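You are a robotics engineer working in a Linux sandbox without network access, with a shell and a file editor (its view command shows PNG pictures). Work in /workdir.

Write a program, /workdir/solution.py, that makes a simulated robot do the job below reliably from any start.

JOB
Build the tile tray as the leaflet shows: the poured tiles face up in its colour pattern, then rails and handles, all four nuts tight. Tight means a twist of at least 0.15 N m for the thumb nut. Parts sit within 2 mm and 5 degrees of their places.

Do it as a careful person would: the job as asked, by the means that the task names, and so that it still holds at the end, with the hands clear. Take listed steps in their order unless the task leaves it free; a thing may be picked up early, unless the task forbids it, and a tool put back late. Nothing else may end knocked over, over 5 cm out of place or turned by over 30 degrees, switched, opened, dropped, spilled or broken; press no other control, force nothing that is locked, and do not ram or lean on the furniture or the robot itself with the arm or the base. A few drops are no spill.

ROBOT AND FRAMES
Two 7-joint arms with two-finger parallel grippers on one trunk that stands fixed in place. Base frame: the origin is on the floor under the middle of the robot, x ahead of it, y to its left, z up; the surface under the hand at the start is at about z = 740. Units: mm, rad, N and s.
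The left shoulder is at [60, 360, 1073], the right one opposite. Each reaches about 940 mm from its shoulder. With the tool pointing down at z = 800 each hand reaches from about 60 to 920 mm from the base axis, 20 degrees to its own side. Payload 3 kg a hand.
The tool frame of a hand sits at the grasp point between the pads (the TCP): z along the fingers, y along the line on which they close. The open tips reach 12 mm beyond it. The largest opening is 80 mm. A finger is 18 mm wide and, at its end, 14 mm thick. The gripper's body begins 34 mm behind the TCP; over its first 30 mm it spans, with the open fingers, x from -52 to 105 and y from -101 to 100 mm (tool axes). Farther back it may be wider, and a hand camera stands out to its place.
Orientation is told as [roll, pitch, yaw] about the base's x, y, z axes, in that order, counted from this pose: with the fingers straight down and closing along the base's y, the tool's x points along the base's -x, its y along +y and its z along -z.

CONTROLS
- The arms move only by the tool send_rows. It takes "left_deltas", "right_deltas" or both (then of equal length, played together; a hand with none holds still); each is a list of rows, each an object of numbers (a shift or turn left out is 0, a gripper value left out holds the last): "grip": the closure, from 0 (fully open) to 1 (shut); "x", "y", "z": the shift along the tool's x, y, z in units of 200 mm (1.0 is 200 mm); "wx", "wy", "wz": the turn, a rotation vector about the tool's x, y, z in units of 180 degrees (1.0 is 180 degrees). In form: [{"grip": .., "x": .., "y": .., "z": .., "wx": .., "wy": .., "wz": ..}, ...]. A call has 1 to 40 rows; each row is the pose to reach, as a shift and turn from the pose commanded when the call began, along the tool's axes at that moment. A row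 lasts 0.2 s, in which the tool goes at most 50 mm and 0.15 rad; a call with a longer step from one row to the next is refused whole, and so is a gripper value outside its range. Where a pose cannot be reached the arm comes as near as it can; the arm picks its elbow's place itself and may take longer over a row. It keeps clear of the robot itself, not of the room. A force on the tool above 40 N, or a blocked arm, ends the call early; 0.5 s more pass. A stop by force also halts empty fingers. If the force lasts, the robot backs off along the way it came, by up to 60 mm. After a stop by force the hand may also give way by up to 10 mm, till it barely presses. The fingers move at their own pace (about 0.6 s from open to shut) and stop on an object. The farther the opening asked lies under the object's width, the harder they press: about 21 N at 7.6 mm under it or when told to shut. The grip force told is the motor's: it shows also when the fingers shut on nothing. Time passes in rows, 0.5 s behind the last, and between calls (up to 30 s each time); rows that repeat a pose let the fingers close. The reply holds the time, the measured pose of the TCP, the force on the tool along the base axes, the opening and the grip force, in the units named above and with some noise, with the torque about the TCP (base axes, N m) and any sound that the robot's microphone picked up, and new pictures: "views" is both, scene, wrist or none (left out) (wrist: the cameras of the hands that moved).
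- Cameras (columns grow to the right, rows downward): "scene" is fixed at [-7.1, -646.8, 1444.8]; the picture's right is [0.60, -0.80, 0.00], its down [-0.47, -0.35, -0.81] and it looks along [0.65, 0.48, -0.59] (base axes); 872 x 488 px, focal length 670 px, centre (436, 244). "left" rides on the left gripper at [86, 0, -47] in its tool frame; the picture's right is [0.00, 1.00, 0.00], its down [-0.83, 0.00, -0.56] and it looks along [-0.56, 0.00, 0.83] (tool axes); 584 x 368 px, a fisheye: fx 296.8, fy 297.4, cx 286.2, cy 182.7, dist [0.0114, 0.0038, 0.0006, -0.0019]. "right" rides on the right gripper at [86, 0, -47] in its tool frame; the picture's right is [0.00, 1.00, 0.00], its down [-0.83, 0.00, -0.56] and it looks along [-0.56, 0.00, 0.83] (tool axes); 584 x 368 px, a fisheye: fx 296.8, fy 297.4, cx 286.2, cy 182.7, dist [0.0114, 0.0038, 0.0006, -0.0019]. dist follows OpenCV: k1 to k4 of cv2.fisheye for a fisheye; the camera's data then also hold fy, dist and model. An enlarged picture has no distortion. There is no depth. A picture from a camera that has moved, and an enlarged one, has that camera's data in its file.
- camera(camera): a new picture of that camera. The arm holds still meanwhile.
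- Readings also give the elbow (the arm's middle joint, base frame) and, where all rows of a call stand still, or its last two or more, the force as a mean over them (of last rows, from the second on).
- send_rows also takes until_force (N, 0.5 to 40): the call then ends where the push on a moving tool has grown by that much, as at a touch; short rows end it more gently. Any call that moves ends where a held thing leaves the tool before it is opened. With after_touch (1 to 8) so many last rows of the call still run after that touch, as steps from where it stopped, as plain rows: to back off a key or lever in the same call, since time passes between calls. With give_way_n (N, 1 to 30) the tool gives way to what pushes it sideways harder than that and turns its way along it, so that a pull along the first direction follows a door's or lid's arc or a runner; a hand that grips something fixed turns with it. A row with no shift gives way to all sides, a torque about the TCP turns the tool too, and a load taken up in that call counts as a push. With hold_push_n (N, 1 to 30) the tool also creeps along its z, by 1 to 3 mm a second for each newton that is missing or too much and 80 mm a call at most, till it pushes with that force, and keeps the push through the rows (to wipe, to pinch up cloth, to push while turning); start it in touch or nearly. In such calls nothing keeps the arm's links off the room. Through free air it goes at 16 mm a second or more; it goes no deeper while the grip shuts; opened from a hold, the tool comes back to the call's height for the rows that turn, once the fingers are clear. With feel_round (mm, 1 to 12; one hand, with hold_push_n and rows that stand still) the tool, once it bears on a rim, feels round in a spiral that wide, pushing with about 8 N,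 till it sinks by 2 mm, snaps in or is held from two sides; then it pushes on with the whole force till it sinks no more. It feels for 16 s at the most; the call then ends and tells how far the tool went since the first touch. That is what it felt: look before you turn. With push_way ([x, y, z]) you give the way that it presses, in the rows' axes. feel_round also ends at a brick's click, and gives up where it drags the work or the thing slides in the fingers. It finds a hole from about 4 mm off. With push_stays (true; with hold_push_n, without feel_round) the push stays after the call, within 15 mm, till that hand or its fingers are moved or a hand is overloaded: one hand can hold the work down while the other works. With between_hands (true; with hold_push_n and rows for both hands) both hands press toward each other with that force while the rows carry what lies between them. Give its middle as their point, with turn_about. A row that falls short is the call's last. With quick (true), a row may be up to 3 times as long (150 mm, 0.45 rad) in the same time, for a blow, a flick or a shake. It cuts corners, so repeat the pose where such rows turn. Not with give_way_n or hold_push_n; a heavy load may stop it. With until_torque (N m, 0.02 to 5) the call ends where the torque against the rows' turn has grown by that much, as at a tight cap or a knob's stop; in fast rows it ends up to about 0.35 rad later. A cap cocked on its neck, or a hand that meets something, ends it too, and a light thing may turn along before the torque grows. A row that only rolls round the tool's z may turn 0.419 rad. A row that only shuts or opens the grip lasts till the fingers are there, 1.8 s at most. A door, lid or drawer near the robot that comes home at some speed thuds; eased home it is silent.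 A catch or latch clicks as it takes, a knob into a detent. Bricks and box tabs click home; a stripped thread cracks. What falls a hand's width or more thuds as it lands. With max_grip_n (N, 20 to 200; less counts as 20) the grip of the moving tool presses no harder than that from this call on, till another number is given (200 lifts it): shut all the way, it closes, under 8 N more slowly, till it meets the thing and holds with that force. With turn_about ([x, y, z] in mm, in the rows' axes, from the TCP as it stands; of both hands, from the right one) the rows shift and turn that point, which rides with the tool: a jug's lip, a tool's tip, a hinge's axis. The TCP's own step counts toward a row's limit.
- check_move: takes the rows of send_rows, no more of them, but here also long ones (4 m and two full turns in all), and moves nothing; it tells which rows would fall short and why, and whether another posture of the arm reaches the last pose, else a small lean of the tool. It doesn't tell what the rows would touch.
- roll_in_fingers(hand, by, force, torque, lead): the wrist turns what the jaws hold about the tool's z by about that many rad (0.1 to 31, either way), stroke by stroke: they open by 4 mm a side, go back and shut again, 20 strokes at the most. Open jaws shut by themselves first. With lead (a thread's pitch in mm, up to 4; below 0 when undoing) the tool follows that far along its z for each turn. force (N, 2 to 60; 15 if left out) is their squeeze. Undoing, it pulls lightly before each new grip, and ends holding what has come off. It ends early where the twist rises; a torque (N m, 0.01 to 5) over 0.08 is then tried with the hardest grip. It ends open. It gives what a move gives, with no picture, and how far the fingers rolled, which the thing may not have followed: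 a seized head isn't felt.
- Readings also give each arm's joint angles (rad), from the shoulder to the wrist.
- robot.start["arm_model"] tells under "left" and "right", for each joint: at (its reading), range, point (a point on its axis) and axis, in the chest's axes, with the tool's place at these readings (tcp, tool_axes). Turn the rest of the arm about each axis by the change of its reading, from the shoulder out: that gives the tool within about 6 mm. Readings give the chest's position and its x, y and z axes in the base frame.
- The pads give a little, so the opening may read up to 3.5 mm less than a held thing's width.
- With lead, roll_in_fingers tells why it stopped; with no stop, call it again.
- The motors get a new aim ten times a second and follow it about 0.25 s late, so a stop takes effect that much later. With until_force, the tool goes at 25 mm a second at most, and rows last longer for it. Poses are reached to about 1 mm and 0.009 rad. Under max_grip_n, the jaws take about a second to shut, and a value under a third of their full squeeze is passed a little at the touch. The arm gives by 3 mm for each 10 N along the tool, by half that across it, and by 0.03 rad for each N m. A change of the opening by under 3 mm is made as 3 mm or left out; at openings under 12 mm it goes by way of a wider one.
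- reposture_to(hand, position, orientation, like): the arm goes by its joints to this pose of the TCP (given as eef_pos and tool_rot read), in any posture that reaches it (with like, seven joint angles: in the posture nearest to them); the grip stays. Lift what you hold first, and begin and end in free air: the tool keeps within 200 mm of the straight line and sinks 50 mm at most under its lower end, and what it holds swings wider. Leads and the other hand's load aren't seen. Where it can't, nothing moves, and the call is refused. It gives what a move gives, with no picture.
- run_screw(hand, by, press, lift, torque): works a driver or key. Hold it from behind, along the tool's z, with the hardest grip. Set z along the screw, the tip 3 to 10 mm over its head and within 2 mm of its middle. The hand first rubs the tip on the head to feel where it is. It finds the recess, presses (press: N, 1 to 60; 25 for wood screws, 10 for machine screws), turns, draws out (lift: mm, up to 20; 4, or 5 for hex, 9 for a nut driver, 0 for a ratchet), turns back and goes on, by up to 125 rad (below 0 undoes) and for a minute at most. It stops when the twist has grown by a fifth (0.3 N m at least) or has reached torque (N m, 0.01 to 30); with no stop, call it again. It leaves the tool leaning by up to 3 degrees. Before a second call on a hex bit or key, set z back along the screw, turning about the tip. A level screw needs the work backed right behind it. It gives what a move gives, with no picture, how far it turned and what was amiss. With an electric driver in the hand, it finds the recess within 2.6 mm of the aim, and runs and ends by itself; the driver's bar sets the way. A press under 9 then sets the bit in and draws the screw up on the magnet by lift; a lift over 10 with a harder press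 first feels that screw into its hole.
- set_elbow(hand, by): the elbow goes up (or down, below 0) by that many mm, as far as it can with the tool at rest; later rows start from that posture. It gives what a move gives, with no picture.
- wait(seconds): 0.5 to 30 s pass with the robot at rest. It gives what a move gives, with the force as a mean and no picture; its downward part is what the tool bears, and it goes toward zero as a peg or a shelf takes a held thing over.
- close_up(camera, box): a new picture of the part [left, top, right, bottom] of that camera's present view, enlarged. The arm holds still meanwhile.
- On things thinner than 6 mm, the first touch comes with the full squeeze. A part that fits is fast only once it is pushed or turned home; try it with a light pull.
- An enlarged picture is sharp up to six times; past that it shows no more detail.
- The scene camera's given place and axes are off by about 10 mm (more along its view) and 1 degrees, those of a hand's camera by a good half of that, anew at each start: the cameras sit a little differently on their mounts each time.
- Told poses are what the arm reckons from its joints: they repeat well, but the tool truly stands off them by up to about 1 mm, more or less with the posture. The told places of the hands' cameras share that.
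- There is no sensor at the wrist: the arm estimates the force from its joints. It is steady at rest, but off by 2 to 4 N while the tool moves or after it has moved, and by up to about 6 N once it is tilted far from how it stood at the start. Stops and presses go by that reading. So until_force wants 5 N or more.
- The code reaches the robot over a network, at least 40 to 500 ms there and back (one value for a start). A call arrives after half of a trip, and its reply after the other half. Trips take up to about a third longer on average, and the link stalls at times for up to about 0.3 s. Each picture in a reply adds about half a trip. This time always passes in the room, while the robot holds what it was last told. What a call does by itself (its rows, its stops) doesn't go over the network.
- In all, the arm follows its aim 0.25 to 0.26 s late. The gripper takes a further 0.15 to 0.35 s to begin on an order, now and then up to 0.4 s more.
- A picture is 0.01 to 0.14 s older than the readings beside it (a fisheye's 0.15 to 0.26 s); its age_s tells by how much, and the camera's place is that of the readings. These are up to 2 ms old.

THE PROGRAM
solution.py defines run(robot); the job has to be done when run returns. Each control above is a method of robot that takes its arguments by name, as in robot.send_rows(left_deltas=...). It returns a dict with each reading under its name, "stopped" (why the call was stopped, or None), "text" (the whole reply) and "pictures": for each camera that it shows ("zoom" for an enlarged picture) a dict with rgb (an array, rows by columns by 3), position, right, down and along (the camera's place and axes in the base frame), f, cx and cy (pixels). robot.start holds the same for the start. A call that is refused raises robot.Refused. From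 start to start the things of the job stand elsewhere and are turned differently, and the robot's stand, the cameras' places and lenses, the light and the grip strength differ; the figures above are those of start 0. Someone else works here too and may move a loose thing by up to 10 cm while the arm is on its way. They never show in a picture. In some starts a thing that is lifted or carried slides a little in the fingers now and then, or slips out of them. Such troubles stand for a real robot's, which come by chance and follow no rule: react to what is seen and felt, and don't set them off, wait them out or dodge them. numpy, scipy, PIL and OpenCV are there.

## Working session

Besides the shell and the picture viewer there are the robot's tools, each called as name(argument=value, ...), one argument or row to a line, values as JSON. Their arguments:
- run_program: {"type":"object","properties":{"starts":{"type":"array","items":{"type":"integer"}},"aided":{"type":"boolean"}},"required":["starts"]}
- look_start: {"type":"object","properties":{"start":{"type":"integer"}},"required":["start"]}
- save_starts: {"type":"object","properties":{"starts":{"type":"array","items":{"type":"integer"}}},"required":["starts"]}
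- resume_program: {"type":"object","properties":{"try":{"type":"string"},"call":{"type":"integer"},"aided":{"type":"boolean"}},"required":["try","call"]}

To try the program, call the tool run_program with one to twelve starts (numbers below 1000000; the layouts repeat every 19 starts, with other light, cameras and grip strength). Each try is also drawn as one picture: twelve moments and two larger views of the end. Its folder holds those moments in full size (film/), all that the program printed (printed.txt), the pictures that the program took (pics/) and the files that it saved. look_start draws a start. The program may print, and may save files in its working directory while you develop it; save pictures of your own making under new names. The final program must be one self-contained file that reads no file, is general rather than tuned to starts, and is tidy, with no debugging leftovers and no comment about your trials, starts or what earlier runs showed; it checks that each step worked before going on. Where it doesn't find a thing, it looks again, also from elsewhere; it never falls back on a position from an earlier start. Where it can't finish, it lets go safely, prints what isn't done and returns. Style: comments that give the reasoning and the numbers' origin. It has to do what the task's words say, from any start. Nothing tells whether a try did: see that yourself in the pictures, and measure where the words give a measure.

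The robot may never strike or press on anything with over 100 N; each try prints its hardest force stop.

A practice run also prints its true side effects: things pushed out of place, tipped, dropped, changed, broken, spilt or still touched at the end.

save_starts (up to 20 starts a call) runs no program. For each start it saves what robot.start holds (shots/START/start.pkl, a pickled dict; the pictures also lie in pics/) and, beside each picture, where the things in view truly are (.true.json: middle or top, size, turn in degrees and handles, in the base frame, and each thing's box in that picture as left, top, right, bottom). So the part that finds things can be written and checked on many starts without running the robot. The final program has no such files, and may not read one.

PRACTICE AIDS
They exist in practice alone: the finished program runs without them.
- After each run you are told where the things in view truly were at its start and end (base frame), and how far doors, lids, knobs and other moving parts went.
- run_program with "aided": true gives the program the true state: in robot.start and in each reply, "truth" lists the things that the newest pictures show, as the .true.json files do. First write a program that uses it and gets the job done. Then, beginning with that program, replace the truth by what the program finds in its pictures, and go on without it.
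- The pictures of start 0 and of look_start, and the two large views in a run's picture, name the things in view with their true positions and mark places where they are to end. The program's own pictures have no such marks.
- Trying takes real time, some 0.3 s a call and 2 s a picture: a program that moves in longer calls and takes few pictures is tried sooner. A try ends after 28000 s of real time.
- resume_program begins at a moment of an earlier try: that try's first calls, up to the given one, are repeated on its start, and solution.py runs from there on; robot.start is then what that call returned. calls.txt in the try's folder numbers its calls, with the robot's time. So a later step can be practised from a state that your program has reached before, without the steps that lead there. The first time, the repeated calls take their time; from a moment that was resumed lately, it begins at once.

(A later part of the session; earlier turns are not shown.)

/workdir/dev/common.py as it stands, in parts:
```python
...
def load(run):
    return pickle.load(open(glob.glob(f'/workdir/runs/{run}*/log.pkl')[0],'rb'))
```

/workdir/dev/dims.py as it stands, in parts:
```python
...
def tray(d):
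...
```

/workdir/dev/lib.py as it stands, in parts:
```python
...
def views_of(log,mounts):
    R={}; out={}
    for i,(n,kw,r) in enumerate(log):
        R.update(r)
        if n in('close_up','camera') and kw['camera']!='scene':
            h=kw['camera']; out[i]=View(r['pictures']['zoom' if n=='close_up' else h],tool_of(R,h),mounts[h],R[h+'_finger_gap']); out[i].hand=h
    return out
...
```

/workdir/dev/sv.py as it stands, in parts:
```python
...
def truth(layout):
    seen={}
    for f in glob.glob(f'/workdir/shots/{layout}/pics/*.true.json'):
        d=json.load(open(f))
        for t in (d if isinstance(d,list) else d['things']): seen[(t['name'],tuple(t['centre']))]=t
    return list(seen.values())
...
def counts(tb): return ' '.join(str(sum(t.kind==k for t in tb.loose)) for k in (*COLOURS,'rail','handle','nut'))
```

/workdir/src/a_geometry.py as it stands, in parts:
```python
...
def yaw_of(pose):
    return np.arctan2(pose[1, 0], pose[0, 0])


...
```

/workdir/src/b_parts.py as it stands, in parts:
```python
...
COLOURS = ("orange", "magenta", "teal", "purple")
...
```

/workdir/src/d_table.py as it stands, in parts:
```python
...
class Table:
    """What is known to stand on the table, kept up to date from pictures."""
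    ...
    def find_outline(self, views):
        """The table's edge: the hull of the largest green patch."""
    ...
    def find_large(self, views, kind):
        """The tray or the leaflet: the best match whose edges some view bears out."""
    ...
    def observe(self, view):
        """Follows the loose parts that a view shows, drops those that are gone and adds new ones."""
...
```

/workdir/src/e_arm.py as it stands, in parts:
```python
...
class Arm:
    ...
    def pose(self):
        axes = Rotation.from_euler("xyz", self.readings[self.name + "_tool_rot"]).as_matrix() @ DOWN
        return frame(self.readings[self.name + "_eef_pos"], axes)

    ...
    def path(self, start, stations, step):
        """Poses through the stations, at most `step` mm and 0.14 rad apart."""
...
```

```bash
cd /workdir; cat src/e_arm.py dev/x8.py dev/rec.py dev/lib.py dev/common.py dev/sv.py
```

```text
# ----------------------------------------------------------------------------
# The arms
# ----------------------------------------------------------------------------

# The hand camera in the tool's frame as the robot's description gives it.
MOUNT = frame((86, 0, -47), np.array([[0, 1, 0], [-0.8268, 0, -0.5624], [-0.5624, 0, 0.8268]]).T)
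OPEN = 80.0


class Mishap(Exception):
    """A step went wrong in a way that looking again may mend."""


class Unfinished(Exception):
    """The job can't go on."""


class Arm:
    def __init__(self, robot, readings, name):
        self.robot, self.readings, self.name = robot, readings, name
        self.side = 1 if name == "left" else -1
        self.shoulder = np.array([60.0, 360.0 * self.side, 1073.0])
        self.mount = MOUNT
        self.lens = robot.start["pictures"][name]
        self.forget_aim()

    def call(self, control, **arguments):
        try:
            reply = getattr(self.robot, control)(**arguments)
        except self.robot.Refused as refusal:
            raise Mishap(f"{control} was refused: {refusal}") from refusal
        self.readings.update(reply)
        return reply

    @property
    def pose(self):
        axes = Rotation.from_euler("xyz", self.readings[self.name + "_tool_rot"]).as_matrix() @ DOWN
        return frame(self.readings[self.name + "_eef_pos"], axes)

    @property
    def gap(self):
        return float(self.readings[self.name + "_finger_gap"])

    # -- what the arm can reach

    def azimuth(self, position):
        return np.arctan2(position[1] - self.shoulder[1], position[0] - self.shoulder[0])

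    def yaw_middle(self, position):
        """The yaw that puts the last joint in the middle of its range."""
        return self.azimuth(position) - self.side * np.pi / 4

    def coordinates(self, pose):
        """Position, lean (a level rotation vector) and yaw, counted as the last joint turns:
        a straight line in these never takes that joint through its stop."""
        axis = np.cross(-UP, pose[:3, 2])
        lean = unit(axis) * np.arctan2(np.linalg.norm(axis), -pose[2, 2])
        middle = self.yaw_middle(pose[:3, 3])
        yaw = middle + wrap(yaw_of(turn(-lean) @ pose[:3, :3] @ DOWN) - middle)
        return np.array([*pose[:3, 3], *lean[:2], yaw])

    @staticmethod
    def pose_at(coordinates):
        return frame(coordinates[:3], turn((*coordinates[3:5], 0)) @ turn((0, 0, coordinates[5])) @ DOWN)

    def spare_reach(self, positions, way=-UP):
        """How many mm the arm could still stretch with its fingers pointing that way. By arm_model the
        wrist lies 207 mm behind the TCP, 88 mm off the tool's axis and at most 719 mm from the shoulder."""
        offset = self.shoulder - (positions - 207 * way)
        along = offset @ way
        return 719 - np.hypot(along, np.sqrt((offset ** 2).sum(-1) - along ** 2) - 88)

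    def twist(self, pose):
        return abs(self.coordinates(pose)[5] - self.yaw_middle(pose[:3, 3]))

    def reaches(self, pose):
        """The last joint turns 2.86 rad either way; the elbow's swing uses up to 0.35 of that."""
        return 6 < self.spare_reach(pose[:3, 3], pose[:3, 2]) < 500 and self.twist(pose) < 2.5

    # -- moving

    def forget_aim(self):
        """Rows count from the commanded pose, which no reading tells. Each free move lands about
        0.4 mm and 3 mrad off it at random, so a running mean of the landings finds it."""
        self.aim, self.landings = self.pose, 1

    def path(self, start, stations, step):
        """Poses through the stations, at most `step` mm and 0.14 rad apart."""
        poses, here = [], self.coordinates(start)
        for station in stations:
            there = self.coordinates(station)
            change = there - here
            count = max(np.linalg.norm(change[:3]) / step, np.linalg.norm(change[3:]) / 0.14, 1)
            poses += [self.pose_at(here + change * share) for share in np.linspace(0, 1, int(np.ceil(count)) + 1)[1:]]
            here = there
        return poses

    def rows(self, poses, gap=None):
        back, rows = inverse(self.aim), []
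        for pose in poses:
            step = back @ pose
            values = [*step[:3, 3] / 200, *turn_of(step[:3, :3]) / np.pi]
            rows.append(dict(zip(("x", "y", "z", "wx", "wy", "wz"), map(float, values))))
            if gap is not None:
                rows[-1]["grip"] = float(np.clip(1 - gap / OPEN, 0, 1))
        return rows

    def send(self, stations, step, gap=None, **options):
        """Goes through the stations; tells why it was stopped early, or None."""
        poses = self.path(self.aim, stations, step)
        for first in range(0, len(poses), 40):
            batch = poses[first:first + 40]
            stopped = self.call("send_rows", **{self.name + "_deltas": self.rows(batch, gap)}, **options)["stopped"]
            if stopped:
                self.forget_aim()
                return stopped
            self.aim = batch[-1]
        return None

    def move(self, *stations, step=45.0, gap=None):
        """A move through free air."""
        stopped = self.send(stations, step, gap)
        if stopped:
            raise Mishap(stopped)
        miss = inverse(self.aim) @ self.pose
        miss = np.concatenate([miss[:3, 3], turn_of(miss[:3, :3])])
        if np.linalg.norm(miss[:3]) > 6 or np.linalg.norm(miss[3:]) > 0.05:
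            self.forget_aim()
            raise Mishap(f"the {self.name} arm fell short")
        self.landings += 1
        self.aim = nudged(self.aim, miss / min(self.landings, 6))

    def feel(self, goal, step, force):
        """A slow move that ends at a touch; tells whether there was one."""
        stopped = self.send([goal], step, until_force=force)
        if stopped and "force" not in stopped:
            raise Mishap(stopped)
        return bool(stopped)

    def set_gap(self, gap):
        self.call("send_rows", **{self.name + "_deltas": [{"grip": float(np.clip(1 - gap / OPEN, 0, 1))}]})

    # -- looking

    def view(self, picture):
        return View(picture, self.pose, self.mount, self.gap)

    def look(self):
        return self.view(self.call("camera", camera=self.name)["pictures"][self.name])

    def zoom(self, points):
        """An enlarged picture that shows these points."""
        lens = self.view(self.lens)
        pixels = lens.project(points)
        low, high = np.maximum(pixels.min(0) - 4, 0), np.minimum(pixels.max(0) + 4, lens.size)
        if (high - low).min() < 20:
            return self.look()
        box = [int(value) for value in (*low, *high)]
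        return self.view(self.call("close_up", camera=self.name, box=box)["pictures"]["zoom"])

    def vantage(self, point, distance, swing=0.0, pitch=0.25, aside=0.0):
        """A tool pose whose camera looks at a point, `swing` off the line from the shoulder.
        Where that is out of reach it looks more flatly, and so from nearer to the robot."""
        for flatter in np.arange(0, 0.8, 0.08):
            tool = upright((0, 0, 0), self.azimuth(point) + swing * (1 - flatter), pitch - flatter)
            camera = tool @ self.mount
            tool = shifted(tool, point - apply(camera, (aside, 0, distance)))
            if self.spare_reach(tool[:3, 3], tool[:3, 2]) > 15:
                break
        return tool
def box(pose,length,width,height=0.0):
    return apply(pose,[[a*length/2,b*width/2,z] for a in(-1,1) for b in(-1,1) for z in(0,height)])
def hand_eye(tools,sightings,tray):
    def misfits(x):
        mount,back=nudged(MOUNT,x[:6]),inverse(nudged(tray,np.array([*x[6:9],0,0,x[9]])))
        errors=[back@tool@mount@s for tool,s in zip(tools,sightings)]
        return np.concatenate([*[[*e[:3,3]/0.3,*turn_of(e[:3,:3])/0.0012] for e in errors],[x[8]/0.4]])
    r=least_squares(misfits,np.zeros(10),x_scale=[1,1,1,.01,.01,.01,1,1,1,.01])
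    return nudged(MOUNT,r.x[:6]),nudged(tray,np.array([*r.x[6:9],0,0,r.x[9]])),r
def run(robot):
    rec=Rec(robot)
    try: go(rec)
    finally: rec.save()
def go(rec):
    R=dict(rec.start); arms=[Arm(rec,R,h) for h in('left','right')]; tb=Table(); vs=[]
    for arm in arms:
        for x,y,pitch in((680,260,0.05),(470,380,0.25)):
            g=upright((x,y*arm.side,1070),0,pitch)
            arm.move(raised(arm.aim,max(0,1070-arm.aim[2,3])),g,g,gap=14); vs.append(arm.look())
    tb.find_outline(vs); T=tb.find_large(vs,'tray').pose; rec.note('tray',T[:3,3])
    for arm in arms:
        tools,seen=[],[]
        for swing,pitch,aside in((0.8,0.05,70),(0.1,0.35,-100),(-0.1,0.25,100),(-0.8,0.05,-70)):
            g=arm.vantage(T[:3,3]+UP*12,290,swing,pitch,aside)
            arm.move(g,g)
            v=arm.zoom(box(T,280,230,40))
            p,_=fit(v,SHAPES['tray'],T,spans=(16,8))
            p,s=fit(v,SHAPES['tray'],p,freedom=FREE,spans=(6,3,1.5,1))
            tools.append(v.tool); seen.append(inverse(v.pose)@p); rec.note('cal',s,p[:3,3],g[:3,3])
        arm.mount,T,r=hand_eye(tools,seen,level(*T[:2,3],TABLE_Z,yaw_of(T)))
        rec.note('mount',r.x[:3],r.x[3:6]*1000,T[:3,3],np.degrees(yaw_of(T)),np.sqrt((r.fun**2).mean()))
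        arm.move(upright((330,520*arm.side,1060)))
    rec.log.append(('mounts',{},{a.name:a.mount for a in arms}))
    a=arms[0]
    if rec.start['left_eef_pos'][0]>600:
        r=rec.check_move(left_deltas=a.rows([upright((600,400,900)),upright((880,400,900)),upright((600,400,900))])); rec.note({k:v for k,v in r.items() if k!='pictures'})

import time as _time, pickle as _pickle
np.set_printoptions(precision=2,suppress=True,linewidth=200)
class Rec:
    """logs all calls"""
    def __init__(s,robot):
        s.robot=robot; s.start=dict(robot.start)
        if s.start.get('time_s')!=0:
            s.start.update(robot.wait(seconds=0.5))
            s.start['pictures']={h:robot.camera(camera=h)['pictures'][h] for h in('left','right')}
        s.Refused=robot.Refused; s.log=[('start',{},s.start)]; s.n=0
        s.f=open('trace.txt','w')
    def __getattr__(s,name):
        def call(**kw):
            t=_time.time(); r=getattr(s.robot,name)(**kw); s.n+=1
            s.log.append((name,kw,r))
            short={k:(len(v) if k.endswith('deltas') else v) for k,v in kw.items()}
            h='left' if 'left' in str(short) else 'right'
            print(s.n,name,short,'real %.1f'%(_time.time()-t),'t',r.get('time_s'),*[r.get(h+k) for k in('_eef_pos','_tool_rot','_ft_force','_wrist_torque','_finger_gap','_grip_force')],r.get('stopped'),file=s.f,flush=True)
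            if name not in('send_rows','camera','close_up') or r.get('stopped') or 'sound' in r.get('text','').lower(): print('    TEXT',' | '.join(l for l in r.get('text','').split('\n') if not l.startswith(('left_','right_','chest','time_s','left joints','right joints'))),file=s.f,flush=True)
            return r
        return call
    def note(s,*a): print('##',*a,file=s.f,flush=True)
    def save(s): _pickle.dump(s.log,open('log.pkl','wb'))
import sys,glob
sys.path.insert(0,'/workdir/dev')
from common import *
def source(upto='z'):
    return ''.join(open(f).read() for f in sorted(glob.glob('/workdir/src/*.py')) if os.path.basename(f)[0]<=upto)
exec(compile(source(),'all','exec'),globals())
def tool_of(r,h): return frame(r[h+'_eef_pos'],Rotation.from_euler('xyz',r[h+'_tool_rot']).as_matrix()@DOWN)
def views_of(log,mounts):
    R={}; out={}
    for i,(n,kw,r) in enumerate(log):
        R.update(r)
        if n in('close_up','camera') and kw['camera']!='scene':
            h=kw['camera']; out[i]=View(r['pictures']['zoom' if n=='close_up' else h],tool_of(R,h),mounts[h],R[h+'_finger_gap']); out[i].hand=h
    return out
def mount_of(t,w): return nudged(MOUNT,np.r_[t,np.array(w)/1000])
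def overlay(v,items,around=(),k=2,search=True,im=None):
    if im is None: im=cv2.resize(v.rgb[...,::-1],None,fx=k,fy=k,interpolation=cv2.INTER_CUBIC)
    for shape,pose in items:
        o=Outline(v,shape,pose,[a for a in list(around)+list(items) if a[1] is not pose])
        if len(o)==0: continue
        o.search(4); ok=o.support(pose)
        for p,g in zip(o.pixels,ok): cv2.circle(im,tuple(np.round((p+0.5)*k*16-8).astype(int)),16,(0,255,0) if g else (0,0,255),-1,cv2.LINE_AA,4)
    return im
import numpy as np, cv2, pickle, sys, time, json, glob, os
from scipy.spatial.transform import Rotation
from scipy.optimize import least_squares
from scipy import ndimage
np.set_printoptions(precision=2,suppress=True,linewidth=200)
sys.path.insert(0,'/workdir/dev')
from mont import mont
def load(run):
    return pickle.load(open(glob.glob(f'/workdir/runs/{run}*/log.pkl')[0],'rb'))
from lib import *
def truth(layout):
    seen={}
    for f in glob.glob(f'/workdir/shots/{layout}/pics/*.true.json'):
        d=json.load(open(f))
        for t in (d if isinstance(d,list) else d['things']): seen[(t['name'],tuple(t['centre']))]=t
    return list(seen.values())
COL={'orange':(0,140,255),'magenta':(160,0,255),'teal':(220,220,0),'purple':(220,0,120),'rail':(20,60,140),'handle':(0,0,0),'nut':(0,220,255),'tray':(110,170,210),'leaflet':(200,200,200)}
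def chart(tb,res=2.5,extra=()):
    im=np.full((int(900/res),int(1500/res),3),255,np.uint8)
    def P(p): p=np.asarray(p); return np.round(np.column_stack([(800-p[:,1])/res,(1180-p[:,0])/res])).astype(np.int32)
    cv2.fillPoly(im,[P(tb.outline)],(150,200,150))
    for s in(1,-1): cv2.circle(im,tuple(P([[60,360*s]])[0]),int(790/res),(100,100,255),1)
    for t in [tb.leaflet,tb.tray,*tb.loose]:
        if t is None: continue
        pts=apply(t.pose,np.vstack([s.corners for s in SHAPES[t.kind]]))
        cv2.fillPoly(im,[cv2.convexHull(P(pts))],COL[t.kind])
    for k,p in extra:
        pts=apply(p,np.vstack([s.corners for s in SHAPES[k]])); cv2.polylines(im,[cv2.convexHull(P(pts))],True,(0,0,255),1)
    return im
def counts(tb): return ' '.join(str(sum(t.kind==k for t in tb.loose)) for k in (*COLOURS,'rail','handle','nut'))
```

View /workdir/start0/pics/000_scene.png

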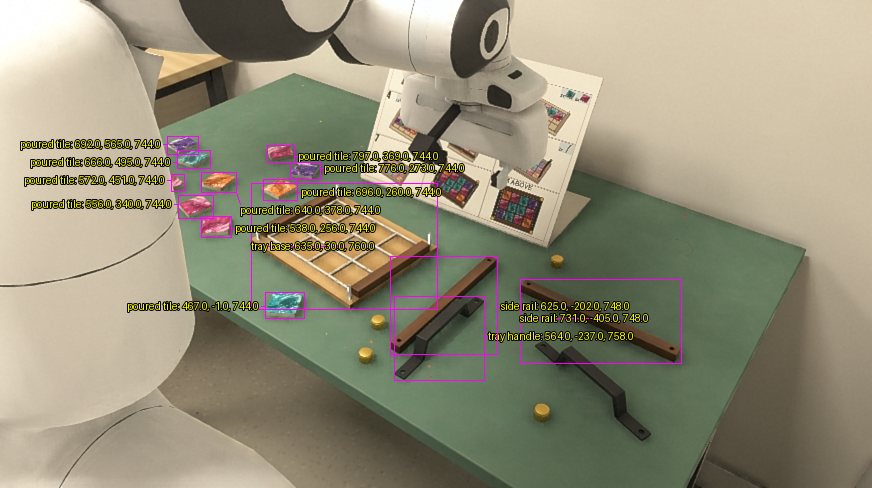

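```bash
cd /workdir; ls runs | tr '\n' ' '; python3 -c "
import sys; sys.path.insert(0,'dev')
from sv import *
for t in truth(0): print(t)
"; cat dev/mont.py; cat runs/013_start114/trace.txt | cut -c1-200 | tail -12
```

```text
002_start1 003_start5 005_start13 006_start32 007_start100 007_start101 007_start102 007_start103 007_start104 007_start95 007_start96 007_start97 007_start98 007_start99 008_start13 009_start13 009_start32 010_start32 011_start32 012_start32 013_start114 013_start115 013_start116 013_start117 013_start118 013_start119 013_start120 013_start121 013_start122 013_start123 {'name': 'tray base', 'centre': [635.0, 30.0, 760.0], 'size': [258.0, 204.0, 41.0], 'yaw': 85.0, 'tilt': 0, 'foot_top_z': [740.0, 781.0], 'box': [-2, -28, 222, 168]}
{'name': 'poured tile', 'centre': [640.0, 378.0, 744.0], 'size': [48.0, 48.0, 9.0], 'yaw': 14.0, 'tilt': 0, 'foot_top_z': [740.0, 749.0], 'box': [368, 49, 412, 99]}
{'name': 'poured tile', 'centre': [797.0, 369.0, 744.0], 'size': [48.0, 48.0, 9.0], 'yaw': -32.0, 'tilt': 0, 'foot_top_z': [740.0, 749.0], 'box': [345, 162, 390, 202]}
{'name': 'poured tile', 'centre': [475.0, 525.0, 744.0], 'size': [48.0, 48.0, 9.0], 'yaw': -27.0, 'tilt': 0, 'foot_top_z': [740.0, 749.0], 'box': [470, -70, 539, 4]}
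{'name': 'poured tile', 'centre': [776.0, 273.0, 744.0], 'size': [48.0, 48.0, 9.0], 'yaw': 26.0, 'tilt': 0, 'foot_top_z': [740.0, 749.0], 'box': [278, 148, 324, 191]}
{'name': 'poured tile', 'centre': [538.0, 256.0, 744.0], 'size': [48.0, 48.0, 9.0], 'yaw': 136.0, 'tilt': 0, 'foot_top_z': [740.0, 749.0], 'box': [257, -47, 323, 12]}
{'name': 'poured tile', 'centre': [469.0, 413.0, 744.0], 'size': [48.0, 48.0, 9.0], 'yaw': -130.0, 'tilt': 0, 'foot_top_z': [740.0, 749.0], 'box': [392, -95, 468, -24]}
{'name': 'poured tile', 'centre': [467.0, -1.0, 744.0], 'size': [48.0, 48.0, 9.0], 'yaw': 31.0, 'tilt': 0, 'foot_top_z': [740.0, 749.0], 'box': [42, -79, 113, -4]}
{'name': 'poured tile', 'centre': [572.0, 451.0, 744.0], 'size': [48.0, 48.0, 9.0], 'yaw': 171.0, 'tilt': 0, 'foot_top_z': [740.0, 749.0], 'box': [422, 0, 481, 55]}
{'name': 'poured tile', 'centre': [692.0, 565.0, 744.0], 'size': [48.0, 48.0, 9.0], 'yaw': 84.0, 'tilt': 0, 'foot_top_z': [740.0, 749.0], 'box': [479, 103, 519, 142]}
{'name': 'poured tile', 'centre': [666.0, 495.0, 744.0], 'size': [48.0, 48.0, 9.0], 'yaw': -83.0, 'tilt': 0, 'foot_top_z': [740.0, 749.0], 'box': [446, 79, 488, 124]}
{'name': 'poured tile', 'centre': [556.0, 340.0, 744.0], 'size': [48.0, 48.0, 9.0], 'yaw': -103.0, 'tilt': 0, 'foot_top_z': [740.0, 749.0], 'box': [337, -25, 398, 30]}
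{'name': 'poured tile', 'centre': [696.0, 260.0, 744.0], 'size': [48.0, 48.0, 9.0], 'yaw': -92.0, 'tilt': 0, 'foot_top_z': [740.0, 749.0], 'box': [273, 95, 314, 134]}
{'name': 'side rail', 'centre': [731.0, -405.0, 748.0], 'size': [258.0, 18.0, 16.0], 'yaw': 90.0, 'tilt': 0, 'foot_top_z': [740.0, 756.0], 'box': [-56, 149, 4, 167]}
{'name': 'tray handle', 'centre': [564.0, -237.0, 758.0], 'size': [18.0, 204.0, 36.0], 'yaw': -90.0, 'tilt': 0, 'foot_top_z': [740.0, 776.0], 'box': [-54, -29, 40, 133]}
{'name': 'side rail', 'centre': [625.0, -202.0, 748.0], 'size': [258.0, 18.0, 16.0], 'yaw': 0.0, 'tilt': 0, 'foot_top_z': [740.0, 756.0], 'box': [-45, -16, 65, 171]}
import cv2,numpy as np,sys
def mont(ims,cols=3,out='view/a.png',scale=1.0):
    ims=[cv2.imread(i) if isinstance(i,str) else i for i in ims]
    if scale!=1: ims=[cv2.resize(i,None,fx=scale,fy=scale,interpolation=cv2.INTER_AREA) for i in ims]
    w=max(i.shape[1] for i in ims); rows=[]
    for k in range(0,len(ims),cols):
        sub=ims[k:k+cols]; h=max(i.shape[0] for i in sub); row=np.zeros((h,w*cols,3),np.uint8)
        for j,i in enumerate(sub): row[:i.shape[0],j*w:j*w+i.shape[1]]=i
        rows.append(row)
    cv2.imwrite(out,np.vstack(rows))
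if __name__=='__main__':
    mont(sys.argv[2:],int(sys.argv[1]))
## cal 0.7301768397033657 [633.15  32.11 734.65] [692.   -47.81 948.62]
20 send_rows {'right_deltas': 7} real 0.8 t 29.6 [565.4, 103.3, 959.9] [-0.003, 0.351, 0.696] [-0.1, 1.1, -1.1] [-0.1, 0.14, 0.04] 14.2 0.0 None
21 close_up {'camera': 'right', 'box': [35, 0, 377, 343]} real 0.9 t None None None None None None None None
## cal 0.9616775126536515 [631.74  31.56 732.64] [565.67 103.27 959.76]
22 send_rows {'right_deltas': 6} real 1.0 t 32.4 [658.5, -69.5, 958.3] [-0.002, 0.246, 0.494] [1.0, 1.9, 0.8] [-0.22, -0.02, 0.1] 14.2 0.0 None
23 close_up {'camera': 'right', 'box': [196, 0, 538, 324]} real 1.0 t None None None None None None None None
## cal 0.9320323014804845 [634.06  31.66 735.09] [658.64 -70.13 958.09]
24 send_rows {'right_deltas': 7} real 1.0 t 35.4 [582.7, 113.8, 948.3] [0.002, 0.052, -0.203] [-0.2, 1.8, 0.5] [-0.29, -0.05, -0.11] 14.2 0.0 None
25 close_up {'camera': 'right', 'box': [45, 42, 365, 285]} real 0.9 t None None None None None None None None
## cal 0.8694829760403531 [636.42  31.3  732.63] [582.84 112.79 948.62]
## mount [ 0.91  4.34 -6.22] [ 8.06 -8.51 -5.  ] [634.15  30.13 740.2 ] 85.05581353213766 1.8596811865691911
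26 send_rows {'right_deltas': 16} real 1.6 t 40.2 [330.7, -520.1, 1060.4] [0.0, 0.002, 0.0] [-0.1, 1.5, -0.2] [-0.3, -0.04, -0.03] 14.2 0.0 None
```

run_program(
  starts=[124,125,126,127,128,129,130,131,132],
)

```text
start 124: the program ran to its end; ended at 47 s after 26 calls; force stops 0; side effects: none; picture: runs/014_start124/film.png
truly, at the start (base frame, mm): tray base middle [758.0, 77.0, 760.0], turned -152.0 degrees; poured tile middle [825.0, 493.0, 744.0], turned -57.0 degrees; poured tile middle [814.0, 612.0, 744.0], turned -128.0 degrees; poured tile middle [673.0, 287.0, 744.0], turned 141.0 degrees; poured tile middle [720.0, 532.0, 744.0], turned 114.0 degrees; poured tile middle [569.0, 465.0, 744.0], turned -73.0 degrees; poured tile middle [578.0, 342.0, 744.0], turned 42.0 degrees; poured tile middle [772.0, 296.0, 744.0], turned 37.0 degrees; poured tile middle [546.0, 214.0, 744.0], turned 116.0 degrees; poured tile middle [547.0, 106.0, 744.0], turned -64.0 degrees; poured tile middle [903.0, 307.0, 744.0], turned -101.0 degrees; poured tile middle [630.0, 551.0, 744.0], turned -15.0 degrees; poured tile middle [659.0, 448.0, 744.0], turned -141.0 degrees; side rail middle [543.0, -106.0, 748.0], turned 88.0 degrees; tray handle middle [848.0, -403.0, 758.0], turned 75.0 degrees; side rail middle [757.0, -167.0, 748.0], turned 175.0 degrees
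truly, at the end (base frame, mm): tray base middle [758.0, 77.0, 760.0], turned -152.0 degrees; poured tile middle [825.0, 493.0, 744.0], turned -57.0 degrees; poured tile middle [814.0, 612.0, 744.0], turned -128.0 degrees; poured tile middle [673.0, 287.0, 744.0], turned 141.0 degrees; poured tile middle [720.0, 532.0, 744.0], turned 114.0 degrees; poured tile middle [569.0, 465.0, 744.0], turned -73.0 degrees; poured tile middle [578.0, 342.0, 744.0], turned 42.0 degrees; poured tile middle [772.0, 296.0, 744.0], turned 37.0 degrees; poured tile middle [546.0, 214.0, 744.0], turned 116.0 degrees; poured tile middle [547.0, 106.0, 744.0], turned -64.0 degrees; poured tile middle [903.0, 307.0, 744.0], turned -101.0 degrees; poured tile middle [630.0, 551.0, 744.0], turned -15.0 degrees; poured tile middle [659.0, 448.0, 744.0], turned -141.0 degrees; side rail middle [543.0, -106.0, 748.0], turned 88.0 degrees; tray handle middle [848.0, -403.0, 758.0], turned 75.0 degrees; side rail middle [757.0, -167.0, 748.0], turned 175.0 degrees

start 125: the program ran to its end; ended at 46 s after 26 calls; force stops 0; side effects: none; picture: runs/014_start125/film.png
truly, at the start (base frame, mm): tray base middle [578.0, 8.0, 760.0], turned 95.0 degrees; poured tile middle [791.0, 46.0, 744.0], turned -142.0 degrees; poured tile middle [596.0, 494.0, 744.0], turned -151.0 degrees; poured tile middle [572.0, 274.0, 744.0], turned 108.0 degrees; poured tile middle [677.0, 487.0, 744.0], turned 83.0 degrees; poured tile middle [471.0, 187.0, 744.0], turned 2.0 degrees; poured tile middle [662.0, 224.0, 744.0], turned 106.0 degrees; poured tile middle [558.0, 370.0, 744.0], turned -168.0 degrees; poured tile middle [736.0, 390.0, 744.0], turned -82.0 degrees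; poured tile middle [804.0, 148.0, 744.0], turned 77.0 degrees; poured tile middle [464.0, 304.0, 744.0], turned 139.0 degrees; poured tile middle [510.0, 451.0, 744.0], turned -87.0 degrees; poured tile middle [797.0, 229.0, 744.0], turned 50.0 degrees; side rail middle [592.0, -162.0, 748.0], turned 0.0 degrees; tray handle middle [550.0, -286.0, 758.0], turned 85.0 degrees; side rail middle [558.0, -208.0, 748.0], turned 0.0 degrees
truly, at the end (base frame, mm): tray base middle [578.0, 8.0, 760.0], turned 95.0 degrees; poured tile middle [791.0, 46.0, 744.0], turned -142.0 degrees; poured tile middle [596.0, 494.0, 744.0], turned -151.0 degrees; poured tile middle [572.0, 274.0, 744.0], turned 108.0 degrees; poured tile middle [677.0, 487.0, 744.0], turned 83.0 degrees; poured tile middle [471.0, 187.0, 744.0], turned 2.0 degrees; poured tile middle [662.0, 224.0, 744.0], turned 106.0 degrees; poured tile middle [558.0, 370.0, 744.0], turned -168.0 degrees; poured tile middle [736.0, 390.0, 744.0], turned -82.0 degrees; poured tile middle [804.0, 148.0, 744.0], turned 77.0 degrees; poured tile middle [464.0, 304.0, 744.0], turned 139.0 degrees; poured tile middle [510.0, 451.0, 744.0], turned -87.0 degrees; poured tile middle [797.0, 229.0, 744.0], turned 50.0 degrees; side rail middle [592.0, -162.0, 748.0], turned 0.0 degrees; tray handle middle [550.0, -286.0, 758.0], turned 85.0 degrees; side rail middle [558.0, -208.0, 748.0], turned 0.0 degrees

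start 126: the program ran to its end; ended at 44 s after 27 calls; force stops 0; side effects: none; picture: runs/014_start126/film.png
truly, at the start (base frame, mm): tray base middle [687.0, 34.0, 760.0], turned -86.0 degrees; poured tile middle [654.0, 544.0, 744.0], turned -68.0 degrees; poured tile middle [572.0, 561.0, 744.0], turned -91.0 degrees; poured tile middle [526.0, 277.0, 744.0], turned -6.0 degrees; poured tile middle [837.0, 342.0, 744.0], turned -89.0 degrees; poured tile middle [530.0, 439.0, 744.0], turned -44.0 degrees; poured tile middle [518.0, 69.0, 744.0], turned 103.0 degrees; poured tile middle [736.0, 247.0, 744.0], turned 96.0 degrees; poured tile middle [680.0, 329.0, 744.0], turned 105.0 degrees; poured tile middle [792.0, 487.0, 744.0], turned 92.0 degrees; poured tile middle [489.0, 187.0, 744.0], turned -38.0 degrees; poured tile middle [457.0, 348.0, 744.0], turned -77.0 degrees; poured tile middle [690.0, 457.0, 744.0], turned -137.0 degrees; side rail middle [559.0, -148.0, 748.0], turned 9.0 degrees; tray handle middle [583.0, -337.0, 758.0], turned 0.0 degrees; side rail middle [625.0, -202.0, 748.0], turned 0.0 degrees
truly, at the end (base frame, mm): tray base middle [687.0, 34.0, 760.0], turned -86.0 degrees; poured tile middle [654.0, 544.0, 744.0], turned -68.0 degrees; poured tile middle [572.0, 561.0, 744.0], turned -91.0 degrees; poured tile middle [526.0, 277.0, 744.0], turned -6.0 degrees; poured tile middle [837.0, 342.0, 744.0], turned -89.0 degrees; poured tile middle [530.0, 439.0, 744.0], turned -44.0 degrees; poured tile middle [518.0, 69.0, 744.0], turned 103.0 degrees; poured tile middle [736.0, 247.0, 744.0], turned 96.0 degrees; poured tile middle [680.0, 329.0, 744.0], turned 105.0 degrees; poured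 tile middle [792.0, 487.0, 744.0], turned 92.0 degrees; poured tile middle [489.0, 187.0, 744.0], turned -38.0 degrees; poured tile middle [457.0, 348.0, 744.0], turned -77.0 degrees; poured tile middle [690.0, 457.0, 744.0], turned -137.0 degrees; side rail middle [559.0, -148.0, 748.0], turned 9.0 degrees; tray handle middle [583.0, -337.0, 758.0], turned 0.0 degrees; side rail middle [625.0, -202.0, 748.0], turned 0.0 degrees

start 127: the program ran to its end; ended at 45 s after 26 calls; force stops 0; side effects: none; picture: runs/014_start127/film.png
truly, at the start (base frame, mm): tray base middle [552.0, 18.0, 760.0], turned -92.0 degrees; poured tile middle [527.0, 243.0, 744.0], turned -2.0 degrees; poured tile middle [386.0, 541.0, 744.0], turned -159.0 degrees; poured tile middle [417.0, 282.0, 744.0], turned 81.0 degrees; poured tile middle [604.0, 274.0, 744.0], turned -115.0 degrees; poured tile middle [536.0, 448.0, 744.0], turned -157.0 degrees; poured tile middle [372.0, 446.0, 744.0], turned -79.0 degrees; poured tile middle [387.0, 46.0, 744.0], turned 57.0 degrees; poured tile middle [595.0, 359.0, 744.0], turned 164.0 degrees; poured tile middle [651.0, 516.0, 744.0], turned 179.0 degrees; poured tile middle [381.0, 186.0, 744.0], turned 177.0 degrees; poured tile middle [441.0, 437.0, 744.0], turned 88.0 degrees; poured tile middle [814.0, 380.0, 744.0], turned 124.0 degrees; side rail middle [606.0, -410.0, 748.0], turned 162.0 degrees; tray handle middle [518.0, -261.0, 758.0], turned -81.0 degrees; side rail middle [487.0, -212.0, 748.0], turned 0.0 degrees
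truly, at the end (base frame, mm): tray base middle [552.0, 18.0, 760.0], turned -92.0 degrees; poured tile middle [527.0, 243.0, 744.0], turned -2.0 degrees; poured tile middle [386.0, 541.0, 744.0], turned -159.0 degrees; poured tile middle [417.0, 282.0, 744.0], turned 81.0 degrees; poured tile middle [604.0, 274.0, 744.0], turned -115.0 degrees; poured tile middle [536.0, 448.0, 744.0], turned -157.0 degrees; poured tile middle [372.0, 446.0, 744.0], turned -79.0 degrees; poured tile middle [387.0, 46.0, 744.0], turned 57.0 degrees; poured tile middle [595.0, 359.0, 744.0], turned 164.0 degrees; poured tile middle [651.0, 516.0, 744.0], turned 179.0 degrees; poured tile middle [381.0, 186.0, 744.0], turned 177.0 degrees; poured tile middle [441.0, 437.0, 744.0], turned 88.0 degrees; poured tile middle [814.0, 380.0, 744.0], turned 124.0 degrees; side rail middle [606.0, -410.0, 748.0], turned 162.0 degrees; tray handle middle [518.0, -261.0, 758.0], turned -81.0 degrees; side rail middle [487.0, -212.0, 748.0], turned 0.0 degrees

start 128: the program ran to its end; ended at 44 s after 26 calls; force stops 0; side effects: none; picture: runs/014_start128/film.png
truly, at the start (base frame, mm): tray base middle [583.0, -10.0, 760.0], turned -91.0 degrees; poured tile middle [449.0, 230.0, 744.0], turned 62.0 degrees; poured tile middle [532.0, 331.0, 744.0], turned -9.0 degrees; poured tile middle [407.0, -13.0, 744.0], turned 94.0 degrees; poured tile middle [603.0, 202.0, 744.0], turned -14.0 degrees; poured tile middle [693.0, 172.0, 744.0], turned 105.0 degrees; poured tile middle [704.0, 279.0, 744.0], turned 105.0 degrees; poured tile middle [742.0, -4.0, 744.0], turned 115.0 degrees; poured tile middle [428.0, 399.0, 744.0], turned 19.0 degrees; poured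 tile middle [776.0, 471.0, 744.0], turned -27.0 degrees; poured tile middle [547.0, 407.0, 744.0], turned -123.0 degrees; poured tile middle [498.0, 545.0, 744.0], turned -1.0 degrees; poured tile middle [800.0, 302.0, 744.0], turned 180.0 degrees; side rail middle [597.0, -212.0, 748.0], turned -2.0 degrees; tray handle middle [520.0, -329.0, 758.0], turned -112.0 degrees; side rail middle [575.0, -252.0, 748.0], turned 0.0 degrees
truly, at the end (base frame, mm): tray base middle [583.0, -10.0, 760.0], turned -91.0 degrees; poured tile middle [449.0, 230.0, 744.0], turned 62.0 degrees; poured tile middle [532.0, 331.0, 744.0], turned -9.0 degrees; poured tile middle [407.0, -13.0, 744.0], turned 94.0 degrees; poured tile middle [603.0, 202.0, 744.0], turned -14.0 degrees; poured tile middle [693.0, 172.0, 744.0], turned 105.0 degrees; poured tile middle [704.0, 279.0, 744.0], turned 105.0 degrees; poured tile middle [742.0, -4.0, 744.0], turned 115.0 degrees; poured tile middle [428.0, 399.0, 744.0], turned 19.0 degrees; poured tile middle [776.0, 471.0, 744.0], turned -27.0 degrees; poured tile middle [547.0, 407.0, 744.0], turned -123.0 degrees; poured tile middle [498.0, 545.0, 744.0], turned -1.0 degrees; poured tile middle [800.0, 302.0, 744.0], turned 180.0 degrees; side rail middle [597.0, -212.0, 748.0], turned -2.0 degrees; tray handle middle [520.0, -329.0, 758.0], turned -112.0 degrees; side rail middle [575.0, -252.0, 748.0], turned 0.0 degrees

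start 129: the program ran to its end; ended at 41 s after 27 calls; force stops 0; side effects: none; picture: runs/014_start129/film.png
truly, at the start (base frame, mm): tray base middle [645.0, -20.0, 760.0], turned -90.0 degrees; poured tile middle [599.0, 201.0, 744.0], turned -86.0 degrees; poured tile middle [546.0, 515.0, 744.0], turned -23.0 degrees; poured tile middle [783.0, 479.0, 744.0], turned 100.0 degrees; poured tile middle [508.0, 390.0, 744.0], turned 19.0 degrees; poured tile middle [791.0, 51.0, 744.0], turned -5.0 degrees; poured tile middle [480.0, 272.0, 744.0], turned -101.0 degrees; poured tile middle [469.0, 196.0, 744.0], turned -119.0 degrees; poured tile middle [639.0, 501.0, 744.0], turned 85.0 degrees; poured tile middle [922.0, 260.0, 744.0], turned 163.0 degrees; poured tile middle [467.0, 101.0, 744.0], turned -14.0 degrees; poured tile middle [630.0, 383.0, 744.0], turned -130.0 degrees; poured tile middle [698.0, 238.0, 744.0], turned -141.0 degrees; side rail middle [630.0, -189.0, 748.0], turned -175.0 degrees; tray handle middle [711.0, -297.0, 758.0], turned -84.0 degrees; side rail middle [625.0, -252.0, 748.0], turned 0.0 degrees
truly, at the end (base frame, mm): tray base middle [645.0, -20.0, 760.0], turned -90.0 degrees; poured tile middle [599.0, 201.0, 744.0], turned -86.0 degrees; poured tile middle [546.0, 515.0, 744.0], turned -23.0 degrees; poured tile middle [783.0, 479.0, 744.0], turned 100.0 degrees; poured tile middle [508.0, 390.0, 744.0], turned 19.0 degrees; poured tile middle [791.0, 51.0, 744.0], turned -5.0 degrees; poured tile middle [480.0, 272.0, 744.0], turned -101.0 degrees; poured tile middle [469.0, 196.0, 744.0], turned -119.0 degrees; poured tile middle [639.0, 501.0, 744.0], turned 85.0 degrees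; poured tile middle [922.0, 260.0, 744.0], turned 163.0 degrees; poured tile middle [467.0, 101.0, 744.0], turned -14.0 degrees; poured tile middle [630.0, 383.0, 744.0], turned -130.0 degrees; poured tile middle [698.0, 238.0, 744.0], turned -141.0 degrees; side rail middle [630.0, -189.0, 748.0], turned -175.0 degrees; tray handle middle [711.0, -297.0, 758.0], turned -84.0 degrees; side rail middle [625.0, -252.0, 748.0], turned 0.0 degrees

start 130: the program ran to its end; ended at 45 s after 26 calls; force stops 0; side effects: none; picture: runs/014_start130/film.png
truly, at the start (base frame, mm): tray base middle [665.0, 82.0, 760.0], turned 171.0 degrees; poured tile middle [527.0, 378.0, 744.0], turned -2.0 degrees; poured tile middle [637.0, 353.0, 744.0], turned -56.0 degrees; poured tile middle [546.0, 613.0, 744.0], turned -151.0 degrees; poured tile middle [694.0, 458.0, 744.0], turned 125.0 degrees; poured tile middle [471.0, 174.0, 744.0], turned -7.0 degrees; poured tile middle [641.0, 611.0, 744.0], turned -106.0 degrees; poured tile middle [559.0, 257.0, 744.0], turned 138.0 degrees; poured tile middle [701.0, 262.0, 744.0], turned -70.0 degrees; poured tile middle [780.0, 327.0, 744.0], turned 121.0 degrees; poured tile middle [881.0, 494.0, 744.0], turned -16.0 degrees; poured tile middle [514.0, 456.0, 744.0], turned -89.0 degrees; poured tile middle [786.0, 452.0, 744.0], turned -173.0 degrees; side rail middle [475.0, -115.0, 748.0], turned 87.0 degrees; tray handle middle [699.0, -172.0, 758.0], turned -83.0 degrees; side rail middle [683.0, -107.0, 748.0], turned 179.0 degrees
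truly, at the end (base frame, mm): tray base middle [665.0, 82.0, 760.0], turned 171.0 degrees; poured tile middle [527.0, 378.0, 744.0], turned -2.0 degrees; poured tile middle [637.0, 353.0, 744.0], turned -56.0 degrees; poured tile middle [546.0, 613.0, 744.0], turned -151.0 degrees; poured tile middle [694.0, 458.0, 744.0], turned 125.0 degrees; poured tile middle [471.0, 174.0, 744.0], turned -7.0 degrees; poured tile middle [641.0, 611.0, 744.0], turned -106.0 degrees; poured tile middle [559.0, 257.0, 744.0], turned 138.0 degrees; poured tile middle [701.0, 262.0, 744.0], turned -70.0 degrees; poured tile middle [780.0, 327.0, 744.0], turned 121.0 degrees; poured tile middle [881.0, 494.0, 744.0], turned -16.0 degrees; poured tile middle [514.0, 456.0, 744.0], turned -89.0 degrees; poured tile middle [786.0, 452.0, 744.0], turned -173.0 degrees; side rail middle [475.0, -115.0, 748.0], turned 87.0 degrees; tray handle middle [699.0, -172.0, 758.0], turned -83.0 degrees; side rail middle [683.0, -107.0, 748.0], turned 179.0 degrees

start 131: the program ran to its end; ended at 38 s after 26 calls; force stops 0; side effects: none; picture: runs/014_start131/film.png
truly, at the start (base frame, mm): tray base middle [723.0, 72.0, 760.0], turned -95.0 degrees; poured tile middle [897.0, 493.0, 744.0], turned -110.0 degrees; poured tile middle [581.0, 552.0, 744.0], turned -82.0 degrees; poured tile middle [622.0, 469.0, 744.0], turned -115.0 degrees; poured tile middle [916.0, 301.0, 744.0], turned -65.0 degrees; poured tile middle [567.0, 180.0, 744.0], turned 2.0 degrees; poured tile middle [576.0, 259.0, 744.0], turned -34.0 degrees; poured tile middle [511.0, 7.0, 744.0], turned 79.0 degrees; poured tile middle [787.0, 450.0, 744.0], turned 84.0 degrees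; poured tile middle [750.0, 295.0, 744.0], turned 23.0 degrees; poured tile middle [520.0, 335.0, 744.0], turned -173.0 degrees; poured tile middle [508.0, 476.0, 744.0], turned -12.0 degrees; poured tile middle [662.0, 376.0, 744.0], turned 135.0 degrees; side rail middle [675.0, -100.0, 748.0], turned 0.0 degrees; tray handle middle [733.0, -403.0, 758.0], turned -9.0 degrees; side rail middle [616.0, -149.0, 748.0], turned -173.0 degrees
truly, at the end (base frame, mm): tray base middle [723.0, 72.0, 760.0], turned -95.0 degrees; poured tile middle [897.0, 493.0, 744.0], turned -110.0 degrees; poured tile middle [581.0, 552.0, 744.0], turned -82.0 degrees; poured tile middle [622.0, 469.0, 744.0], turned -115.0 degrees; poured tile middle [916.0, 301.0, 744.0], turned -65.0 degrees; poured tile middle [567.0, 180.0, 744.0], turned 2.0 degrees; poured tile middle [576.0, 259.0, 744.0], turned -34.0 degrees; poured tile middle [511.0, 7.0, 744.0], turned 79.0 degrees; poured tile middle [787.0, 450.0, 744.0], turned 84.0 degrees; poured tile middle [750.0, 295.0, 744.0], turned 23.0 degrees; poured tile middle [520.0, 335.0, 744.0], turned -173.0 degrees; poured tile middle [508.0, 476.0, 744.0], turned -12.0 degrees; poured tile middle [662.0, 376.0, 744.0], turned 135.0 degrees; side rail middle [675.0, -100.0, 748.0], turned 0.0 degrees; tray handle middle [733.0, -403.0, 758.0], turned -9.0 degrees; side rail middle [616.0, -149.0, 748.0], turned -173.0 degrees

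start 132: the program ran to its end; ended at 39 s after 26 calls; force stops 0; side effects: none; picture: runs/014_start132/film.png
truly, at the start (base frame, mm): tray base middle [630.0, 134.0, 760.0], turned -95.0 degrees; poured tile middle [803.0, 351.0, 744.0], turned 101.0 degrees; poured tile middle [870.0, 433.0, 744.0], turned 78.0 degrees; poured tile middle [492.0, 671.0, 744.0], turned 61.0 degrees; poured tile middle [540.0, 485.0, 744.0], turned 156.0 degrees; poured tile middle [471.0, 181.0, 744.0], turned 11.0 degrees; poured tile middle [863.0, 514.0, 744.0], turned 130.0 degrees; poured tile middle [464.0, 79.0, 744.0], turned -179.0 degrees; poured tile middle [508.0, 333.0, 744.0], turned 8.0 degrees; poured tile middle [672.0, 349.0, 744.0], turned 177.0 degrees; poured tile middle [738.0, 436.0, 744.0], turned -23.0 degrees; poured tile middle [458.0, 470.0, 744.0], turned 43.0 degrees; poured tile middle [767.0, 594.0, 744.0], turned 92.0 degrees; side rail middle [667.0, -33.0, 748.0], turned -2.0 degrees; tray handle middle [605.0, -255.0, 758.0], turned 91.0 degrees; side rail middle [598.0, -119.0, 748.0], turned -4.0 degrees
truly, at the end (base frame, mm): tray base middle [630.0, 134.0, 760.0], turned -95.0 degrees; poured tile middle [803.0, 351.0, 744.0], turned 101.0 degrees; poured tile middle [870.0, 433.0, 744.0], turned 78.0 degrees; poured tile middle [492.0, 671.0, 744.0], turned 61.0 degrees; poured tile middle [540.0, 485.0, 744.0], turned 156.0 degrees; poured tile middle [471.0, 181.0, 744.0], turned 11.0 degrees; poured tile middle [863.0, 514.0, 744.0], turned 130.0 degrees; poured tile middle [464.0, 79.0, 744.0], turned -179.0 degrees; poured tile middle [508.0, 333.0, 744.0], turned 8.0 degrees; poured tile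 middle [672.0, 349.0, 744.0], turned 177.0 degrees; poured tile middle [738.0, 436.0, 744.0], turned -23.0 degrees; poured tile middle [458.0, 470.0, 744.0], turned 43.0 degrees; poured tile middle [767.0, 594.0, 744.0], turned 92.0 degrees; side rail middle [667.0, -33.0, 748.0], turned -2.0 degrees; tray handle middle [605.0, -255.0, 758.0], turned 91.0 degrees; side rail middle [598.0, -119.0, 748.0], turned -4.0 degrees
```

```bash
cd /workdir; cat > /tmp/t1.py <<'E'
import sys; sys.path.insert(0,'/workdir/dev')
from sv import *
def get(st):
    log=load(('013' if st<124 else '014')+f'_start{st}')
    mounts=[r for n,k,r in log if n=='mounts'][0]
    return views_of(log,mounts),mounts
if __name__=='__main__':
  out={}
  for st in range(114,133):
    V,m=get(st); vs=list(V.values()); tb=Table(); t0=time.time()
    tb.find_outline(vs[:4]); tb.tray=tb.find_large(vs[:4],'tray'); tb.leaflet=tb.find_large(vs[:4],'leaflet'); t1=time.time()
    cs=[]
    for v in vs[:4]:
        tb.observe(v); cs.append(len(tb.loose))
    tr=truth(st%19); errs=[]
    for t in tr:
        if t['name']=='tray base': continue
        kinds={'poured tile':COLOURS,'side rail':('rail',),'tray handle':('handle',)}.get(t['name'],())
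        d=[np.hypot(*(x.pose[:2,3]-t['centre'][:2])) for x in tb.loose if x.kind in kinds]
        errs.append(min(d) if d else 999)
    errs=np.array(errs)
    print(st,st%19,counts(tb),cs,'miss',(errs>8).sum(),'err %.1f %.1f'%(np.median(errs),errs[errs<8].max()),'leaf',None if tb.leaflet is None else (tb.leaflet.pose[:2,3].round(),round(np.degrees(yaw_of(tb.leaflet.pose)))),'t %.1f %.1f'%(t1-t0,time.time()-t1),flush=True)
    out[st]=(tb.outline,tb.tray.pose,None if tb.leaflet is None else tb.leaflet.pose,[(t.kind,t.pose,t.support) for t in tb.loose])
  pickle.dump(out,open('/tmp/t1.pkl','wb'))
E
python3 /tmp/t1.py; grep -h '## mount' runs/014*/trace.txt | awk '{printf "%.1f ",$NF}'
```

```text
114 0 2 4 3 2 3 2 4 [11, 16, 18, 20] miss 1 err 1.7 7.7 leaf (array([837., -47.]), -87) t 1.6 4.8
115 1 2 4 4 2 2 2 4 [12, 17, 18, 20] miss 0 err 1.9 4.4 leaf (array([907.,  18.]), -97) t 1.6 5.3
116 2 2 4 4 2 2 2 4 [14, 15, 20, 20] miss 0 err 2.4 4.8 leaf (array([966.,  -3.]), -101) t 1.5 3.2
117 3 2 4 4 2 2 2 4 [13, 14, 18, 20] miss 1 err 2.0 4.4 leaf (array([876., -99.]), -89) t 1.5 4.4
118 4 2 4 4 2 2 2 4 [12, 17, 20, 20] miss 0 err 2.2 5.9 leaf (array([931.,  58.]), -90) t 1.5 4.0
119 5 2 4 4 2 3 2 4 [13, 16, 20, 21] miss 0 err 1.4 3.6 leaf (array([920.,  -0.]), -77) t 1.5 5.0
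120 6 2 4 4 2 3 2 4 [14, 15, 19, 21] miss 0 err 1.3 3.3 leaf (array([969.,  42.]), -99) t 1.5 3.6
121 7 2 4 4 2 3 2 4 [14, 17, 21, 21] miss 0 err 1.6 2.4 leaf (array([930.,  28.]), -99) t 1.5 4.5
122 8 2 4 4 2 2 2 4 [12, 19, 18, 20] miss 1 err 1.8 3.3 leaf (array([841., 112.]), -93) t 1.4 4.2
123 9 2 4 4 2 2 2 4 [8, 14, 17, 20] miss 1 err 1.9 2.8 leaf (array([859.,  21.]), -97) t 1.4 4.1
124 10 2 4 4 2 2 2 5 [12, 17, 21, 21] miss 2 err 1.4 6.5 leaf (array([976., 104.]), -97) t 1.5 4.1
125 11 2 4 4 2 2 2 4 [9, 13, 15, 20] miss 1 err 1.1 5.7 leaf (array([868., -10.]), -91) t 1.4 4.9
126 12 2 4 2 2 5 2 4 [14, 20, 22, 21] miss 3 err 1.3 2.1 leaf (array([874.,  89.]), -89) t 1.5 4.8
127 13 2 4 4 2 2 2 4 [4, 13, 15, 20] miss 1 err 1.8 6.0 leaf (array([690., -50.]), -89) t 1.3 3.6
128 14 2 4 2 2 2 2 4 [9, 15, 16, 18] miss 2 err 2.0 4.2 leaf (array([809., -15.]), -91) t 1.4 4.1
129 15 2 4 3 2 2 2 4 [8, 13, 18, 19] miss 2 err 2.6 5.3 leaf (array([ 850., -146.]), -88) t 1.4 4.0
130 16 2 4 4 2 2 2 4 [10, 15, 17, 20] miss 0 err 1.4 2.3 leaf (array([841., 194.]), -87) t 1.4 4.3
131 17 2 4 4 2 2 2 4 [13, 16, 20, 20] miss 2 err 2.2 5.6 leaf (array([886., -23.]), -90) t 1.4 4.2
132 18 2 4 4 2 4 2 4 [11, 17, 18, 22] miss 0 err 0.9 4.5 leaf (array([877.,  75.]), -89) t 1.2 3.9
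1.6 1.1 1.2 0.9 0.7 1.0 0.6 0.9 1.1 1.4 0.8 1.5 0.9 1.6 1.5 1.6 1.6 1.7 
```

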